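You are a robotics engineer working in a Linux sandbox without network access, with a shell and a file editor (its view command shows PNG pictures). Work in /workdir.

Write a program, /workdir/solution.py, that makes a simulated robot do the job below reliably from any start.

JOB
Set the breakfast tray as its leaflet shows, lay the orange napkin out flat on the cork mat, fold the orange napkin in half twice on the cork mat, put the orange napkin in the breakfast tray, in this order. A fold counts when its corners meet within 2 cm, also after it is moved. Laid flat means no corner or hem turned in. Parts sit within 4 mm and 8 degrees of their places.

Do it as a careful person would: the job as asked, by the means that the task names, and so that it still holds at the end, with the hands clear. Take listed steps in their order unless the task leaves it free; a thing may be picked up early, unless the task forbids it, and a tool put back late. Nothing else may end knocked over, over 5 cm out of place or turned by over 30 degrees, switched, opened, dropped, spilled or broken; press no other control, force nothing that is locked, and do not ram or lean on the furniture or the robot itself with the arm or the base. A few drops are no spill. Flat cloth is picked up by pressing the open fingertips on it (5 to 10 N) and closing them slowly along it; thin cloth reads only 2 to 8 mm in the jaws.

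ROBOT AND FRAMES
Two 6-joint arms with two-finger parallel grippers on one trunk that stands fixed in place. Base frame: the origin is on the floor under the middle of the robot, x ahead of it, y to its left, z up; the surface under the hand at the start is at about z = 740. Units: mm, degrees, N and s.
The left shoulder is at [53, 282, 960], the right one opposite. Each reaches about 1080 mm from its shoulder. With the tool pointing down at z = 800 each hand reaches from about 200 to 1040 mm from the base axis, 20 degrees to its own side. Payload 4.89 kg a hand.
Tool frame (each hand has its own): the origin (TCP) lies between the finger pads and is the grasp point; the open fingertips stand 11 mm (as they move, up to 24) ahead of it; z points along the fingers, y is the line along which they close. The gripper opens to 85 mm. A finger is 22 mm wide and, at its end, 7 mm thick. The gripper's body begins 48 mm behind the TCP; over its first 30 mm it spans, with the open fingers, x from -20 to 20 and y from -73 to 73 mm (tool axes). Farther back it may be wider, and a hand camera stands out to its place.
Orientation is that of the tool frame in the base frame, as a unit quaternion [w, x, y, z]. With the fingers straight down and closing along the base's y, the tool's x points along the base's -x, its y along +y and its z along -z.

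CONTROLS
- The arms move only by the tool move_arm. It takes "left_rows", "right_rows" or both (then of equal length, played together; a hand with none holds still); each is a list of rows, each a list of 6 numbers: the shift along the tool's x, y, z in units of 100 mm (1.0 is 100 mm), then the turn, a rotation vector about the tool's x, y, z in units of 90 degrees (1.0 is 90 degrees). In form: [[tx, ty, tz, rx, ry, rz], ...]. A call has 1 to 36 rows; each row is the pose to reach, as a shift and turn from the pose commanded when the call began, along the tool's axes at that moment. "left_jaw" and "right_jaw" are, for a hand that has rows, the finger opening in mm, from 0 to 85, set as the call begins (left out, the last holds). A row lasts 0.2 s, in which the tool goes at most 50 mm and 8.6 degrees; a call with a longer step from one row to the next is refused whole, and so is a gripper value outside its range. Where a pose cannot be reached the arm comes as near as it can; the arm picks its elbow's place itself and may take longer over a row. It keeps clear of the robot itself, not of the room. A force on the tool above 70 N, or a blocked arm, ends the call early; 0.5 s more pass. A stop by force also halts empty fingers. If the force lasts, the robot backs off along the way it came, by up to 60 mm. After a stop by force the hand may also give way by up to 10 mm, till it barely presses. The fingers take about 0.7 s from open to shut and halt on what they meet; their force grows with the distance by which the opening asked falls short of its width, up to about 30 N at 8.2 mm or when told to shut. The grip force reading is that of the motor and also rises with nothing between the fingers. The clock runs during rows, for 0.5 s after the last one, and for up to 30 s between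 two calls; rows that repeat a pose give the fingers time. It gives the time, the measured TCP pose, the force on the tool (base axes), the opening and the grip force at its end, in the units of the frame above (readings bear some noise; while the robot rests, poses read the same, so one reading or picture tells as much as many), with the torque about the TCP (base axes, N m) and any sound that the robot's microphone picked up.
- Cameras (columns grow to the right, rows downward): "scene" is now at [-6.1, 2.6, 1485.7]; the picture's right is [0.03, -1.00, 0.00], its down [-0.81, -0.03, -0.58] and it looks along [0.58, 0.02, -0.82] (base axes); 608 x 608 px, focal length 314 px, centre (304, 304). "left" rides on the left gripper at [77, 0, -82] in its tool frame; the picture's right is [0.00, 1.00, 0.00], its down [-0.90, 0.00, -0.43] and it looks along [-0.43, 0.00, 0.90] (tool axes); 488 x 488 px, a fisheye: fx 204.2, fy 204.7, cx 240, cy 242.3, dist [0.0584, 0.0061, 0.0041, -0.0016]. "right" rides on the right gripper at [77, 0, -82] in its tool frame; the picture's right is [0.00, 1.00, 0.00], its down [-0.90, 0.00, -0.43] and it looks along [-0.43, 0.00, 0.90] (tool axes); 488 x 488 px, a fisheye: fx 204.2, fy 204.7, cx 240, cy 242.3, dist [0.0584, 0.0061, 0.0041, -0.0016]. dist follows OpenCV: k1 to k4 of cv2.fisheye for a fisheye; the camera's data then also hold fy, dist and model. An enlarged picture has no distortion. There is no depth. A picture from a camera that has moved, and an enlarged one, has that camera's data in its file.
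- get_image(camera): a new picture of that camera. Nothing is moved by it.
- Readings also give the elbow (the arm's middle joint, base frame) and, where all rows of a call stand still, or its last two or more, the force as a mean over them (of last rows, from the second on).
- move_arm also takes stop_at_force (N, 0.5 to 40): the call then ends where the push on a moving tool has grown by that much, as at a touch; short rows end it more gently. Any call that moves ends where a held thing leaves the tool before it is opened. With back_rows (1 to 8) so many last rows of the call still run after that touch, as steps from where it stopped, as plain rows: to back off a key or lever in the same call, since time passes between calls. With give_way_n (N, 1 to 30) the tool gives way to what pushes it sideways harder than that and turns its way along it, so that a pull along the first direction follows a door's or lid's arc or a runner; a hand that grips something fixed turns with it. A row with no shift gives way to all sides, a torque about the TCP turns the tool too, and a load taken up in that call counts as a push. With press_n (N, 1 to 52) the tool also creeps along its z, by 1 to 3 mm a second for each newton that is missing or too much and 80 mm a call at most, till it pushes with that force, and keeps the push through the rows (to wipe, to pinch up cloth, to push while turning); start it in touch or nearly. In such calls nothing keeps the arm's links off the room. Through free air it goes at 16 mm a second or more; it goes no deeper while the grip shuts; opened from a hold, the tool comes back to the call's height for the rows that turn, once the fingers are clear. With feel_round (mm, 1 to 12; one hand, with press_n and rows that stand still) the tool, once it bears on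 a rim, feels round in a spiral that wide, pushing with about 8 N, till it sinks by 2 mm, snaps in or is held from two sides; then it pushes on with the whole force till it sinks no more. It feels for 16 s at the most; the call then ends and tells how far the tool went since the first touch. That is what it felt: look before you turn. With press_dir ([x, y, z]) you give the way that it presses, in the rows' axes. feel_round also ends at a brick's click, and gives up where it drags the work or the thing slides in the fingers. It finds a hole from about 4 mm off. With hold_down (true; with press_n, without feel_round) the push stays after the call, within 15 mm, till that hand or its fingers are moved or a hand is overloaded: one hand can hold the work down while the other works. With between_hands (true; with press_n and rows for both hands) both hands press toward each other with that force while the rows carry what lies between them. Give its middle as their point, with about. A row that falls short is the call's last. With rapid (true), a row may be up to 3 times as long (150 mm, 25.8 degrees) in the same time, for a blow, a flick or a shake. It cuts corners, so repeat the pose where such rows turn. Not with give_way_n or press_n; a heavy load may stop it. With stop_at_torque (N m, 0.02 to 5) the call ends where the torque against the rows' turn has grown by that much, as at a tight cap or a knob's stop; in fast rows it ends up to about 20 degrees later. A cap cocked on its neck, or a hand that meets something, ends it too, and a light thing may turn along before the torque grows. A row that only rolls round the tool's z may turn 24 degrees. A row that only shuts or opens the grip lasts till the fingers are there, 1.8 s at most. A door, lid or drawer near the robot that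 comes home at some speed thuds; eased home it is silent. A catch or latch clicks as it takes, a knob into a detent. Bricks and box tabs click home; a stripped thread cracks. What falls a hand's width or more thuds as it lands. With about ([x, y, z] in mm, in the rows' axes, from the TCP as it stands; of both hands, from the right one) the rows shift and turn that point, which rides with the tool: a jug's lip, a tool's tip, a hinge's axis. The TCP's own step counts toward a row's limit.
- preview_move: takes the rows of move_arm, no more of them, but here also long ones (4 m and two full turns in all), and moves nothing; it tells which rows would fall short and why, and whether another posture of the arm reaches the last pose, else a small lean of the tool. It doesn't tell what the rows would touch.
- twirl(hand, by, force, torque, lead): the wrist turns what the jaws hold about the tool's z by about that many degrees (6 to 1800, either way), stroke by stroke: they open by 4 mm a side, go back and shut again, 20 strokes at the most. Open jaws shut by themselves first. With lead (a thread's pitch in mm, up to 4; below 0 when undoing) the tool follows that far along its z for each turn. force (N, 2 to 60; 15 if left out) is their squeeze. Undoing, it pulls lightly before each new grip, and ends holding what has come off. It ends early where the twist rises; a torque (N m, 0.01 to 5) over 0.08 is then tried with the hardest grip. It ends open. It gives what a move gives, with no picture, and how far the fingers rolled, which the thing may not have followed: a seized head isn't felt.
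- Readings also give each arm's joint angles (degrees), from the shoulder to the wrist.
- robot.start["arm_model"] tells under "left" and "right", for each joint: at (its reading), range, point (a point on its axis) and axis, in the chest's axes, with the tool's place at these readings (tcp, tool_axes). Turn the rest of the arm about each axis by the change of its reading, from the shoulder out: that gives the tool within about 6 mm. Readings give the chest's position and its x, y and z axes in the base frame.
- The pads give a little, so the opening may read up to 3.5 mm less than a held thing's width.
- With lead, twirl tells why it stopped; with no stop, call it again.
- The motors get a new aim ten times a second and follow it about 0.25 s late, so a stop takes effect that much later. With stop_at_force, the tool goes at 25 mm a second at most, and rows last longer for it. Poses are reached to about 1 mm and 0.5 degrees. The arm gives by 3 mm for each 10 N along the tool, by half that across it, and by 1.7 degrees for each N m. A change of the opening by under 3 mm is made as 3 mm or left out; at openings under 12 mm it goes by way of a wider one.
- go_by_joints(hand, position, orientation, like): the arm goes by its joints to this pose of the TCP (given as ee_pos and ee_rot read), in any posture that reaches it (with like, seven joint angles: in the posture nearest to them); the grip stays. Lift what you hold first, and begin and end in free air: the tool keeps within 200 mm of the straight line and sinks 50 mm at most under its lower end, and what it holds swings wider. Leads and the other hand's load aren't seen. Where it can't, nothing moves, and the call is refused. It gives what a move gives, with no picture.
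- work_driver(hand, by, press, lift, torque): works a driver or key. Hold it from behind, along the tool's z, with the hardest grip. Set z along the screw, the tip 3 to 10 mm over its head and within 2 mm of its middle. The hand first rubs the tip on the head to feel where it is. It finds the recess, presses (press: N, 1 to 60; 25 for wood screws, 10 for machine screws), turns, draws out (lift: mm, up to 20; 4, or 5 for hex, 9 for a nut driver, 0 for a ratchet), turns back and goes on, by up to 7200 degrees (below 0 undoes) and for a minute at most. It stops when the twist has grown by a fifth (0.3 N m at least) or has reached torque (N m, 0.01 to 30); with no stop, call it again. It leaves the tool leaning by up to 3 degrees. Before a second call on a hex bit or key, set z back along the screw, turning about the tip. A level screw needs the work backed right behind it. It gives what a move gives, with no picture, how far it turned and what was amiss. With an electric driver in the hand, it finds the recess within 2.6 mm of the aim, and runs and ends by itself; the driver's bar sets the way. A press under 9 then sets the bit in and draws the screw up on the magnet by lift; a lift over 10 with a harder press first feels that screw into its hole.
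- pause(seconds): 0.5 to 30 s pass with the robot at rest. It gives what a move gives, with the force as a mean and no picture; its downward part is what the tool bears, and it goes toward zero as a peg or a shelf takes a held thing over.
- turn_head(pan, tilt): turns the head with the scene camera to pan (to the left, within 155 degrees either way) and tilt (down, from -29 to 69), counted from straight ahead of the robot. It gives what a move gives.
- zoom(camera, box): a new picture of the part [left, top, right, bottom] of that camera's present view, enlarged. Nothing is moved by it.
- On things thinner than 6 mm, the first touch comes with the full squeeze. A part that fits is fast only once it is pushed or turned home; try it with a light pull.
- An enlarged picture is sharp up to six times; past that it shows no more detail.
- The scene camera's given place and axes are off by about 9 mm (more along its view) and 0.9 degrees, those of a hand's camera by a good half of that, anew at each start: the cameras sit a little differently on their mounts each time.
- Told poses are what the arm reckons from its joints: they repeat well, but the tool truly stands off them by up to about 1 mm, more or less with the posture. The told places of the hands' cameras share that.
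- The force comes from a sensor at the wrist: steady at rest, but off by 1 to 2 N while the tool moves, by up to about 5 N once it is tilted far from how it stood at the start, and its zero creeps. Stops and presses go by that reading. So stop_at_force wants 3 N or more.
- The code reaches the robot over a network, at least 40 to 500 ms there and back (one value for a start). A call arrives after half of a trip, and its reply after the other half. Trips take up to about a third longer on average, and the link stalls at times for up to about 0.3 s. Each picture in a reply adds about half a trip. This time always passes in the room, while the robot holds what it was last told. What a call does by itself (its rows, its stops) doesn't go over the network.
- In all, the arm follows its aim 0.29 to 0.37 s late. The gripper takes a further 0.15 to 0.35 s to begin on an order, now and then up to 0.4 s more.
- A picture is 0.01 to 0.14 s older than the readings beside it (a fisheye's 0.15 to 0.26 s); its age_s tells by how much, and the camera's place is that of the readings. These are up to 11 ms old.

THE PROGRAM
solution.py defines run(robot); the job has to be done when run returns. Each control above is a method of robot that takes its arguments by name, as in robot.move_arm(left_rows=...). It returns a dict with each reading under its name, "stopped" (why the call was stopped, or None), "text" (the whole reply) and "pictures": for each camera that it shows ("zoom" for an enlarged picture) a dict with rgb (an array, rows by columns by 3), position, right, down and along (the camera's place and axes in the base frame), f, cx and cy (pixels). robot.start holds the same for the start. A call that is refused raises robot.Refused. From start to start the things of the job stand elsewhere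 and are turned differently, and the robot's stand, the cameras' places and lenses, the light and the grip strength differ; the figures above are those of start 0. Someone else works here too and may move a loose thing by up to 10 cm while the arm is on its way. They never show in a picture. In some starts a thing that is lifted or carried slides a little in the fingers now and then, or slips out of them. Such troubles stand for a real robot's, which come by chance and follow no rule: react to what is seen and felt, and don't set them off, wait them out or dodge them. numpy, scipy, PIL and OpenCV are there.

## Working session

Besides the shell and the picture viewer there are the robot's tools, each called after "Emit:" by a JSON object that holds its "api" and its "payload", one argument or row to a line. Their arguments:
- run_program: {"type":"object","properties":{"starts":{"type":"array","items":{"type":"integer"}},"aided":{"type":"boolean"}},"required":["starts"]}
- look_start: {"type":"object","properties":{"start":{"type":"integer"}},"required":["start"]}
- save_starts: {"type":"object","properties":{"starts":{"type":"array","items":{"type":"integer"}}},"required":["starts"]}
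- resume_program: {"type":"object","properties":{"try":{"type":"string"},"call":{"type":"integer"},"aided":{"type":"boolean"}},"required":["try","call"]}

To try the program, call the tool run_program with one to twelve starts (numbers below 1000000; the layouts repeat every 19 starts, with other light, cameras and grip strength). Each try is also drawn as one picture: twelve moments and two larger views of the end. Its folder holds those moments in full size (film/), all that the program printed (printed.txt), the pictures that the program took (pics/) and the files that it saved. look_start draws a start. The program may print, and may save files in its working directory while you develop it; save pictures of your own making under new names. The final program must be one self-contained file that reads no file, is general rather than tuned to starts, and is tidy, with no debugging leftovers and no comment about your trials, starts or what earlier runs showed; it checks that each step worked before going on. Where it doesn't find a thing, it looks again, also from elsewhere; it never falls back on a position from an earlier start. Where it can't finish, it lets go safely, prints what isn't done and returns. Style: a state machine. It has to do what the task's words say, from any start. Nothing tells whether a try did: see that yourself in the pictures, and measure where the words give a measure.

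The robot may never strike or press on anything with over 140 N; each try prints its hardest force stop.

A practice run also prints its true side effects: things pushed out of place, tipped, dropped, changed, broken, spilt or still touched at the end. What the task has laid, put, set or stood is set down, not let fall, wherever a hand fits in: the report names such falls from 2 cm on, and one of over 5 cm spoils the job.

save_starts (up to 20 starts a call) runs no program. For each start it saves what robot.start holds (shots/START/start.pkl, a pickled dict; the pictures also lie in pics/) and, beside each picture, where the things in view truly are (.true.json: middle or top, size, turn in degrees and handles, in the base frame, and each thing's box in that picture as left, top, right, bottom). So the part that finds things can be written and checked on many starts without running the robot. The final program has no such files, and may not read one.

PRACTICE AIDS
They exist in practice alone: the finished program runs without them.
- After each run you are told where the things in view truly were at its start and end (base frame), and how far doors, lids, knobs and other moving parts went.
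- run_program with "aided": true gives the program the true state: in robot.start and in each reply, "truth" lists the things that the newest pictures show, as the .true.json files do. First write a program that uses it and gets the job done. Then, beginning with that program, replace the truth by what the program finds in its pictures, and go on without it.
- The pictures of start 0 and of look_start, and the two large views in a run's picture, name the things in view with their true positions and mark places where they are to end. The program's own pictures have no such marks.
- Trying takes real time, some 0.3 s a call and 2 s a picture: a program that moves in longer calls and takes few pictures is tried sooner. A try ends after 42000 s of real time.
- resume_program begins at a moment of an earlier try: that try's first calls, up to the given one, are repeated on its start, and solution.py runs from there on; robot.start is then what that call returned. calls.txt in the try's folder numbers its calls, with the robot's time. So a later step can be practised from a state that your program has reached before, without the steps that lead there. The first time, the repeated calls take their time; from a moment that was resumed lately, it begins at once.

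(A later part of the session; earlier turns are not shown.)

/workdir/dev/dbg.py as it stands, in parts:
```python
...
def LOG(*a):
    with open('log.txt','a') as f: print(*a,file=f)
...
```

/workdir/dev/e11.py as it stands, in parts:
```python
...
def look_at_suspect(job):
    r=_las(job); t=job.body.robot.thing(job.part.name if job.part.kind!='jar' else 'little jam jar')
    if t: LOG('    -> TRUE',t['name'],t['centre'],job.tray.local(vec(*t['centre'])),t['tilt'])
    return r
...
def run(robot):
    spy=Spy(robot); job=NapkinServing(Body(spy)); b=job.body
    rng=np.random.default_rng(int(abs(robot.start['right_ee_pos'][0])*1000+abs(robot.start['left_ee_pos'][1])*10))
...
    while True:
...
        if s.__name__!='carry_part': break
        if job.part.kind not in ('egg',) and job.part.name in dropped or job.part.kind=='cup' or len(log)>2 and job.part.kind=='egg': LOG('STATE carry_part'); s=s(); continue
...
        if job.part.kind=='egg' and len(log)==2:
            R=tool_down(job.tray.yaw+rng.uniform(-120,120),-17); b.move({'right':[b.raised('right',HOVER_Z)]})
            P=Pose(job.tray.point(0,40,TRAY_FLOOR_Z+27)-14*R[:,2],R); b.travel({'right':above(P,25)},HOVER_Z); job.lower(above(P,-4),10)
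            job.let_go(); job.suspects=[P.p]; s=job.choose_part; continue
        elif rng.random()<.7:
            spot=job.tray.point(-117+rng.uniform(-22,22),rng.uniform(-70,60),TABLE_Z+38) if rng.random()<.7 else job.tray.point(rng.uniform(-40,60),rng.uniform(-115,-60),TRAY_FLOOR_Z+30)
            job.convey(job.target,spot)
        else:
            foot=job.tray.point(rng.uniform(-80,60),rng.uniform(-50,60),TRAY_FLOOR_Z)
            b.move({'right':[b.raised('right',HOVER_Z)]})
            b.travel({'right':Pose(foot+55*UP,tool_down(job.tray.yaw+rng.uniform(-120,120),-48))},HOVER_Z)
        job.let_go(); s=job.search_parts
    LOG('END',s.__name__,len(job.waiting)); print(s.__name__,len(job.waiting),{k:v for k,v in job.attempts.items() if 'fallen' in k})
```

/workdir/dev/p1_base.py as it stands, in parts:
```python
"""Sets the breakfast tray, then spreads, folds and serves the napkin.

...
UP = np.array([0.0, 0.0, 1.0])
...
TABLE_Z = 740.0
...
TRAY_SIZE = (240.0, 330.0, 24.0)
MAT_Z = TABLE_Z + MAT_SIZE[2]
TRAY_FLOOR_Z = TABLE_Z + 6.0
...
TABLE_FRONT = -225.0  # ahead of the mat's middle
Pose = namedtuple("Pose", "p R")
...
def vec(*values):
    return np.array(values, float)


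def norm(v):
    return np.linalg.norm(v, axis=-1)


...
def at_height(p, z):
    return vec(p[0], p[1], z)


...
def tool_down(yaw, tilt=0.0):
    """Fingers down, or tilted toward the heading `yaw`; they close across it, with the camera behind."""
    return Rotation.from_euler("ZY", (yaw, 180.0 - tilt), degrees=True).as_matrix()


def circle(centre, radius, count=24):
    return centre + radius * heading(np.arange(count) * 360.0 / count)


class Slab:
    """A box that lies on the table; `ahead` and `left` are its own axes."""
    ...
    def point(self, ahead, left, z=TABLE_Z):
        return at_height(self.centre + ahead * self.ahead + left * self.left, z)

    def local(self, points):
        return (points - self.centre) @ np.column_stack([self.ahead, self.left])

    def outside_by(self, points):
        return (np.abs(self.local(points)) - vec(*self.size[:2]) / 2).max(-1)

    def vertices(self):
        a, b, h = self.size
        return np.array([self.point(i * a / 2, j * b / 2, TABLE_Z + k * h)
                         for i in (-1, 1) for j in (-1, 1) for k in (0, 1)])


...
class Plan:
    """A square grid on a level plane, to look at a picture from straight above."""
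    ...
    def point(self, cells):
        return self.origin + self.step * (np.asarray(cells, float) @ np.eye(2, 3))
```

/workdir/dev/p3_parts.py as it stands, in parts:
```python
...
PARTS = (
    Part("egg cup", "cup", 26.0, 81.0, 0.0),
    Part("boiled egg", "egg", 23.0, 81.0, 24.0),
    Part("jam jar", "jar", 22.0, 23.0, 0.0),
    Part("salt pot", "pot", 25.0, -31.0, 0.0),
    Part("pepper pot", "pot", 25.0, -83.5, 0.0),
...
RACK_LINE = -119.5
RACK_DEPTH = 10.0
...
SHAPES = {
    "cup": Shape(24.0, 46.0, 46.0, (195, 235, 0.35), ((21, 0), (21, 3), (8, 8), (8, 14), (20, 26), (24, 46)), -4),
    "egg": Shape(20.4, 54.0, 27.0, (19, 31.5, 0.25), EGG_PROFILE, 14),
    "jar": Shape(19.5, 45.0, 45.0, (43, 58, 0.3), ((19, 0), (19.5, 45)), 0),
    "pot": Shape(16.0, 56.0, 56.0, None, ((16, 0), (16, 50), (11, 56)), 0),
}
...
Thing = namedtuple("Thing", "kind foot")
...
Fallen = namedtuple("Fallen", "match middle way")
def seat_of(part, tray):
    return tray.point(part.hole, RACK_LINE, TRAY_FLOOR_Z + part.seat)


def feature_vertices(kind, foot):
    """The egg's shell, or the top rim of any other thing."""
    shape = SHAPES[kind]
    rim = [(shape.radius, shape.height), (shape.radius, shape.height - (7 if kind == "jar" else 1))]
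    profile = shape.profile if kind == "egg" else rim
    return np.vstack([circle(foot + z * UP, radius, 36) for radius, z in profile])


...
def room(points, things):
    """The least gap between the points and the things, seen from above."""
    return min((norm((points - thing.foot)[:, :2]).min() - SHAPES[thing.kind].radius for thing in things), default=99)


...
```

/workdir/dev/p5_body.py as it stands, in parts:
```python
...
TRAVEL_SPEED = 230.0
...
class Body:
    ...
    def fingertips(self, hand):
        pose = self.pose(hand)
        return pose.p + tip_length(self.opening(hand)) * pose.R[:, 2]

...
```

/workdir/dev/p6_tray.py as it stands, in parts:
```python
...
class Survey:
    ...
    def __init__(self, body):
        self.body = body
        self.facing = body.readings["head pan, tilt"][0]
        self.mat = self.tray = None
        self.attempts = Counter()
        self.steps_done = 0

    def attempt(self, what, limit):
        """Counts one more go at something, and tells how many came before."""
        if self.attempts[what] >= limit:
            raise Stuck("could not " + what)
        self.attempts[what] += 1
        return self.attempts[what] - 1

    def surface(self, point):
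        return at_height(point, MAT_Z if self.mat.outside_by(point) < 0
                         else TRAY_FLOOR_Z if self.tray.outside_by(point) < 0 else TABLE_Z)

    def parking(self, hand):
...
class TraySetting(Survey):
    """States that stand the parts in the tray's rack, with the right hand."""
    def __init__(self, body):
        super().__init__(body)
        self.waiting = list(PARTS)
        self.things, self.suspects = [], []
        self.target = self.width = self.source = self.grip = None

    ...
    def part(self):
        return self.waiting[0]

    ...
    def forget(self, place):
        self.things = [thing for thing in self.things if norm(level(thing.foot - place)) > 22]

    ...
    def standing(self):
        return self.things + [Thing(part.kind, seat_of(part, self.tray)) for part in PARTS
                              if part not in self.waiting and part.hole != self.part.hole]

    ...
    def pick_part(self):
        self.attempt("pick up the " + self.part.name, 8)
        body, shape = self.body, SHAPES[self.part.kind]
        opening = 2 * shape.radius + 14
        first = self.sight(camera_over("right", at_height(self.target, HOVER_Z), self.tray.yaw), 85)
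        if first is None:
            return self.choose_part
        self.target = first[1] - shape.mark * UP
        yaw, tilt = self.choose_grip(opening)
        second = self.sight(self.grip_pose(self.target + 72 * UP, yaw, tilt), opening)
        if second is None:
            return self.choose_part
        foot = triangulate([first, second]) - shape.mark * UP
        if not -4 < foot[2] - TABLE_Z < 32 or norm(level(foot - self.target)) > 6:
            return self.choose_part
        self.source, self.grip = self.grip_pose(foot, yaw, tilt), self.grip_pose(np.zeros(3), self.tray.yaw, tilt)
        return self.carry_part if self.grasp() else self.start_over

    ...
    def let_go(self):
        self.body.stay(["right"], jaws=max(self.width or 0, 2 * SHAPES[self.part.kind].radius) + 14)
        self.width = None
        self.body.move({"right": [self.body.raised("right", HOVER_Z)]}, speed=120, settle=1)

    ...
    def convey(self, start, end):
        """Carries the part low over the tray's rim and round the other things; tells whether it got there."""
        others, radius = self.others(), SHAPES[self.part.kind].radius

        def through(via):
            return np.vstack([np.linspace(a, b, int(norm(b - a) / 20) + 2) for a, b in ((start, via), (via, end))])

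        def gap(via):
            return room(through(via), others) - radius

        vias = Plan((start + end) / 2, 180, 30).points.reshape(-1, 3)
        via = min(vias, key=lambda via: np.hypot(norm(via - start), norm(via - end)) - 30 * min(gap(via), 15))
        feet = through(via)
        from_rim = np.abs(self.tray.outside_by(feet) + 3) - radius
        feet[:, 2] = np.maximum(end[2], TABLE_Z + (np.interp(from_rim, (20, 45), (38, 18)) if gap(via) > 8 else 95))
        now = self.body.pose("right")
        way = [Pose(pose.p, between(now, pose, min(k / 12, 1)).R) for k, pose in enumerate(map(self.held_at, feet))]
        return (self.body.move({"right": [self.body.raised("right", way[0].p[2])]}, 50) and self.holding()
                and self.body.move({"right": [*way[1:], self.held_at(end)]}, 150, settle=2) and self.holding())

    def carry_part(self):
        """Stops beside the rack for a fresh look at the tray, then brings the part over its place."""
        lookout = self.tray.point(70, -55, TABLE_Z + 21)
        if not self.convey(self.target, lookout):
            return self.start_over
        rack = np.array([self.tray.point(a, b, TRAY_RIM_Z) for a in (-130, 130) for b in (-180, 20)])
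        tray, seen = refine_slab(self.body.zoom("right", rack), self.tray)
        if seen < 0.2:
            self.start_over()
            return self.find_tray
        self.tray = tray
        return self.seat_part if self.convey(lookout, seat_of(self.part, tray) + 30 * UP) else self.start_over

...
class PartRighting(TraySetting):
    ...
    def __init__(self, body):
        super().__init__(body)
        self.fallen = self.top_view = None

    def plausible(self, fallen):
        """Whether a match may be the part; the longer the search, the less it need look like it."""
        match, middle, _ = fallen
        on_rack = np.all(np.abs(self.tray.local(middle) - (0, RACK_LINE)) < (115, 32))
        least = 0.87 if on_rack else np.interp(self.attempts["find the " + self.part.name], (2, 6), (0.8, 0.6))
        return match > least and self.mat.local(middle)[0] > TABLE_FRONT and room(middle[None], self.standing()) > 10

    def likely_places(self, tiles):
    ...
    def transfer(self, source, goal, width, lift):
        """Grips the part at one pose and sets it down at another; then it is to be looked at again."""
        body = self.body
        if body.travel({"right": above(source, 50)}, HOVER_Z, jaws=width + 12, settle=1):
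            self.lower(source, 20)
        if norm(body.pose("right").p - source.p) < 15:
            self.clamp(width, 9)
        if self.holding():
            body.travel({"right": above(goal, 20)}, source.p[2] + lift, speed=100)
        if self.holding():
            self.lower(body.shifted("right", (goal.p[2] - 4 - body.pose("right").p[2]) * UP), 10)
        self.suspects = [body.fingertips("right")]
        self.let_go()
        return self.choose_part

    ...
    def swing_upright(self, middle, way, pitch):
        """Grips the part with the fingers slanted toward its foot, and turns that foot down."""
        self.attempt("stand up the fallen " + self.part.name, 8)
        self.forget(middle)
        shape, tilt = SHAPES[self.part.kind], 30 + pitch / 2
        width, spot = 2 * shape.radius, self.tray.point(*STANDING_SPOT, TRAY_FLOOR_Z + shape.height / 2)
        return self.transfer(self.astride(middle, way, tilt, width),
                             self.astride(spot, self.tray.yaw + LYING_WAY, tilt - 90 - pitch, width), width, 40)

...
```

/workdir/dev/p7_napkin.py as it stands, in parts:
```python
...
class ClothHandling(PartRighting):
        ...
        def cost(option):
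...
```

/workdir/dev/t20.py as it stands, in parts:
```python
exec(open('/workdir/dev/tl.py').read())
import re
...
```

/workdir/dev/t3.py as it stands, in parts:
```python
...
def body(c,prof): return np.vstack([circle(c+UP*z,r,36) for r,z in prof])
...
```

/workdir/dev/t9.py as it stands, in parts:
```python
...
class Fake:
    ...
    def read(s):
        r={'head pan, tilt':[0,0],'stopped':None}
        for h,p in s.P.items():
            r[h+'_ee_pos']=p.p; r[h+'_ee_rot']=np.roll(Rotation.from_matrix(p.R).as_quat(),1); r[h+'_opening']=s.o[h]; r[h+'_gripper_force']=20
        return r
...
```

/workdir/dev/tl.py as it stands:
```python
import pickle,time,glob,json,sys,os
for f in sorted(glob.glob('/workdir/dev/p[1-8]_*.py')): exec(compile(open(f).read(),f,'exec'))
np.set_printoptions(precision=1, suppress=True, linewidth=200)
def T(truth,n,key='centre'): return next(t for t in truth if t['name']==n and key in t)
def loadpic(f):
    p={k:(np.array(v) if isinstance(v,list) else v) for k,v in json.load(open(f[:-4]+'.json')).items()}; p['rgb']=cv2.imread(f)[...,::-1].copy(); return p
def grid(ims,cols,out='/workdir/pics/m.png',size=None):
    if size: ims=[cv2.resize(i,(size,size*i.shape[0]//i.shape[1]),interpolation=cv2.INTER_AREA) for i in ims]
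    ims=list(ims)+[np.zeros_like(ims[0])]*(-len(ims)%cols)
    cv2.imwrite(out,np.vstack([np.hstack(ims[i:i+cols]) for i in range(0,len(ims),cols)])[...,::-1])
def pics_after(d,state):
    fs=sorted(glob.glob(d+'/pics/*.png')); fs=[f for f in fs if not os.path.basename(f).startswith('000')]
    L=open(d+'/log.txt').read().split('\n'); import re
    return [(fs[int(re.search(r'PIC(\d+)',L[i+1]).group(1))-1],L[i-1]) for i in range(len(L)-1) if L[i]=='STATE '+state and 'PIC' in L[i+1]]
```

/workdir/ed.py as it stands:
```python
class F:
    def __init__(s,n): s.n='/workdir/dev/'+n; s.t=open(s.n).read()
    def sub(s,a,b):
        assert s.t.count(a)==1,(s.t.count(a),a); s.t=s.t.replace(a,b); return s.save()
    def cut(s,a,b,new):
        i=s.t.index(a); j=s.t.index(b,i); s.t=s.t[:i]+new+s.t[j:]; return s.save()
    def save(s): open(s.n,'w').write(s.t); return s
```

```bash
cd /workdir && python3 - <<'E'
from ed import F
F('p3_parts.py').sub('''def feature_vertices(''','''def rack_of(tray):
    return Slab((226.0, 78.0, RACK_DEPTH), *tray.point(0, RACK_LINE)[:2], tray.yaw)


def feature_vertices(''')
F('p6_tray.py').sub('''        return at_height(point, MAT_Z if self.mat.outside_by(point) < 0
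                         else TRAY_FLOOR_Z if self.tray.outside_by(point) < 0 else TABLE_Z)
''','''        tops = (rack_of(self.tray), TRAY_FLOOR_Z + RACK_DEPTH), (self.tray, TRAY_FLOOR_Z), (self.mat, MAT_Z)
        return at_height(point, next((z for slab, z in tops if slab.outside_by(point) < 0), TABLE_Z))
''').sub('''        on_rack = np.all(np.abs(self.tray.local(middle) - (0, RACK_LINE)) < (115, 32))
        least = 0.87 if on_rack else np.interp(self.attempts["find the " + self.part.name], (2, 6), (0.8, 0.6))
        return match > least and self.mat.local(middle)[0] > TABLE_FRONT and room(middle[None], self.standing()) > 10
''','''        least = np.interp(self.attempts["find the " + self.part.name], (2, 7), (0.8, 0.6))
        return (match > least + 0.06 * (rack_of(self.tray).outside_by(middle) < 0)
                and self.mat.local(middle)[0] > TABLE_FRONT and room(middle[None], self.standing()) > 10)
''').sub('''        """Carries the part low over the tray's rim and round the other things; tells whether it got there."""''',
'''        """Carries the part low over the rim, round the rack and the other things; tells whether it got there."""''').sub('''        vias = Plan((start + end) / 2, 180, 30).points.reshape(-1, 3)
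        via = min(vias, key=lambda via: np.hypot(norm(via - start), norm(via - end)) - 30 * min(gap(via), 15))
''','''        def cost(via):
            over_rack = np.sum(rack_of(self.tray).outside_by(through(via)) < radius + 8)
            return np.hypot(norm(via - start), norm(via - end)) + 30 * (over_rack - min(gap(via), 15))

        via = min(Plan((start + end) / 2, 180, 30).points.reshape(-1, 3), key=cost)
''').sub('self.tray.point(70, -55, TABLE_Z + 21)','self.tray.point(70, -42, TABLE_Z + 21)').sub('''        self.attempt("pick up the " + self.part.name, 8)
''','''        tries = self.attempt("pick up the " + self.part.name, 12)
''').sub('''        self.target = first[1] - shape.mark * UP
''','''        self.target = first[1] - shape.mark * UP
        if tries >= 2 and rack_of(self.tray).outside_by(self.target) < shape.radius + 10:
            self.fallen = Fallen(1.0, self.surface(self.target) + shape.radius * UP, self.tray.yaw)
            return self.lay_out
''').sub('''        self.fallen = self.top_view = None
''','''        self.top_view = None
''').sub('self.source = self.grip = None','self.source = self.grip = self.fallen = None').sub('''        self.suspects = [body.fingertips("right")]
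''','''        self.forget(source.p)
        self.suspects = [body.fingertips("right")]
''').sub('''        self.forget(middle)
        shape, tilt''','''        shape, tilt''')
F('e11.py').sub("or len(log)>2 and job.part.kind=='egg':","or len(log)>0 and job.part.kind=='egg':").sub(" or job.part.kind=='cup'","").sub("or len(log)>0 and job.part.kind=='egg':","or job.part.name in dropped:").cut("        if job.part.kind=='egg' and len(log)==2:","        job.let_go(); s=job.search_parts","""        real=b.move; n=[0]; when=rng.uniform(.15,1); leg=int(rng.random()<.45)
        def cut(paths,speed=TRAVEL_SPEED,**k):
            if speed==150:
                n[0]+=1
                if n[0]>leg:
                    P=paths['right']; real({'right':P[:max(1,int(when*len(P)+.5))]},speed); b.move=real; job.let_go(); return False
            return real(paths,speed,**k)
        b.move=cut; LOG('STATE carry_part'); s=s(); b.move=real; continue
""")
E
./mx e11.py; sed -n '/^def run/,$p' dev/e11.py; cat > dev/t23.py <<'E'
exec(open('/workdir/dev/tl.py').read())
class B:
    readings={'head pan, tilt':[0,0]}
    def pose(s,h): return Pose(vec(500,-300,800),tool_down(0))
    def raised(s,h,z): return s.pose(h)
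    def move(s,p,*a,**k):
        if len(p['right'])>1: s.P.append(np.array([q.p for q in p['right']]))
        return True
ims=[]
for st in (0,1,2,3,4,5,9,11):
    T_=json.load(open(glob.glob('shots/%d/pics/*scene.true.json'%st)[0])); T_=T_ if isinstance(T_,list) else T_.get('things',T_)
    b=B(); b.P=[]; j=TraySetting(b); j.holding=lambda:True; j.tray=Slab(TRAY_SIZE,*T(T_,'breakfast tray')['centre'][:2],0); j.grip=Pose(np.zeros(3),tool_down(0))
    j.things=[Thing(p.kind,at_height(T(T_,p.name.replace('jam','little jam'))['centre'],740)) for p in PARTS]
    im=np.full((480,520,3),255,np.uint8); px=lambda p:np.int32(vec(230,170)-j.tray.local(p)[...,::-1])
    for S in (j.tray,rack_of(j.tray)): cv2.polylines(im,[px(S.vertices()[[0,2,6,4]])],True,(0,0,0))
    for t in j.things: cv2.circle(im,px(t.foot),int(SHAPES[t.kind].radius),(0,0,0))
    for c in ((0,0,255),(255,128,0),(200,200,0),(0,200,0),(200,0,200)):
        j.target=j.things[0].foot; j.things.pop(0); lo=j.tray.point(70,-42,761); b.P=[]
        j.convey(j.target,lo); j.convey(lo,seat_of(j.part,j.tray)+30*UP); j.waiting.pop(0)
        P=np.vstack([j.target,*b.P]); cv2.polylines(im,[px(P)],False,c,4 if P[:,2].max()>830 else 1)
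    ims.append(im)
grid(ims,4,size=360)
E
python3 dev/t23.py
```

```text
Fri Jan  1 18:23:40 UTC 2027
def run(robot):
    spy=Spy(robot); job=NapkinServing(Body(spy)); b=job.body
    rng=np.random.default_rng(int(abs(robot.start['right_ee_pos'][0])*1000+abs(robot.start['left_ee_pos'][1])*10))
    s=job.find_mat; dropped=set(); log=[]
    while True:
        s=drive(job,s,until=('carry_part','find_napkin'),real=30*60)
        if s.__name__!='carry_part': break
        if job.part.kind not in ('egg',) and job.part.name in dropped or job.part.name in dropped: LOG('STATE carry_part'); s=s(); continue
        dropped.add(job.part.name); log.append(1); LOG('DROP',job.part.name)
        real=b.move; n=[0]; when=rng.uniform(.15,1); leg=int(rng.random()<.45)
        def cut(paths,speed=TRAVEL_SPEED,**k):
            if speed==150:
                n[0]+=1
                if n[0]>leg:
                    P=paths['right']; real({'right':P[:max(1,int(when*len(P)+.5))]},speed); b.move=real; job.let_go(); return False
            return real(paths,speed,**k)
        b.move=cut; LOG('STATE carry_part'); s=s(); b.move=real; continue
        job.let_go(); s=job.search_parts
    LOG('END',s.__name__,len(job.waiting)); print(s.__name__,len(job.waiting),{k:v for k,v in job.attempts.items() if 'fallen' in k})
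```

View /workdir/pics/m.png

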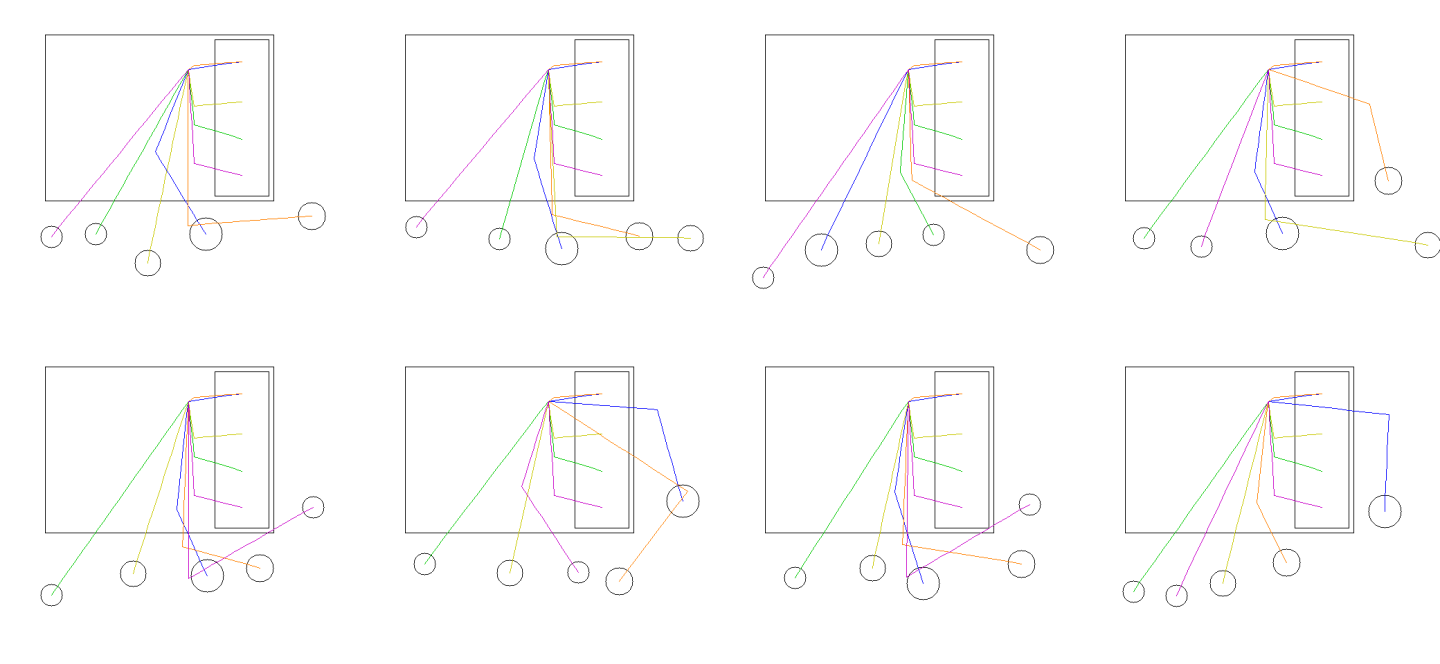

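```bash
cd /workdir && ls && wc -l dev/p*.py && cat mk mf mx
```

```text
__pycache__
cr.py
dev
dr.py
ed.py
ex
f2.py
fd.py
fl.py
keep
lg
mf
mk
mont.py
mx
pics
pn.py
rs
runs
shots
sm.py
solution.py
st
start0
story
sv.py
  181 dev/p1_base.py
  133 dev/p2_see.py
  229 dev/p3_parts.py
  121 dev/p4_cloth.py
  214 dev/p5_body.py
  409 dev/p6_tray.py
  547 dev/p7_napkin.py
   11 dev/p9_main.py
 1845 total
#!/bin/bash
cd /workdir/dev; cat "$@" > ../solution.py; python3 -m py_compile ../solution.py; date
#!/bin/bash
# full job with logging
cd /workdir; ./mk p1_base.py p2_see.py p3_parts.py p4_cloth.py p5_body.py p6_tray.py p7_napkin.py dbg.py e9.py
#!/bin/bash
cd /workdir; ./mk p1_base.py p2_see.py p3_parts.py p4_cloth.py p5_body.py p6_tray.py p7_napkin.py dbg.py $1
```

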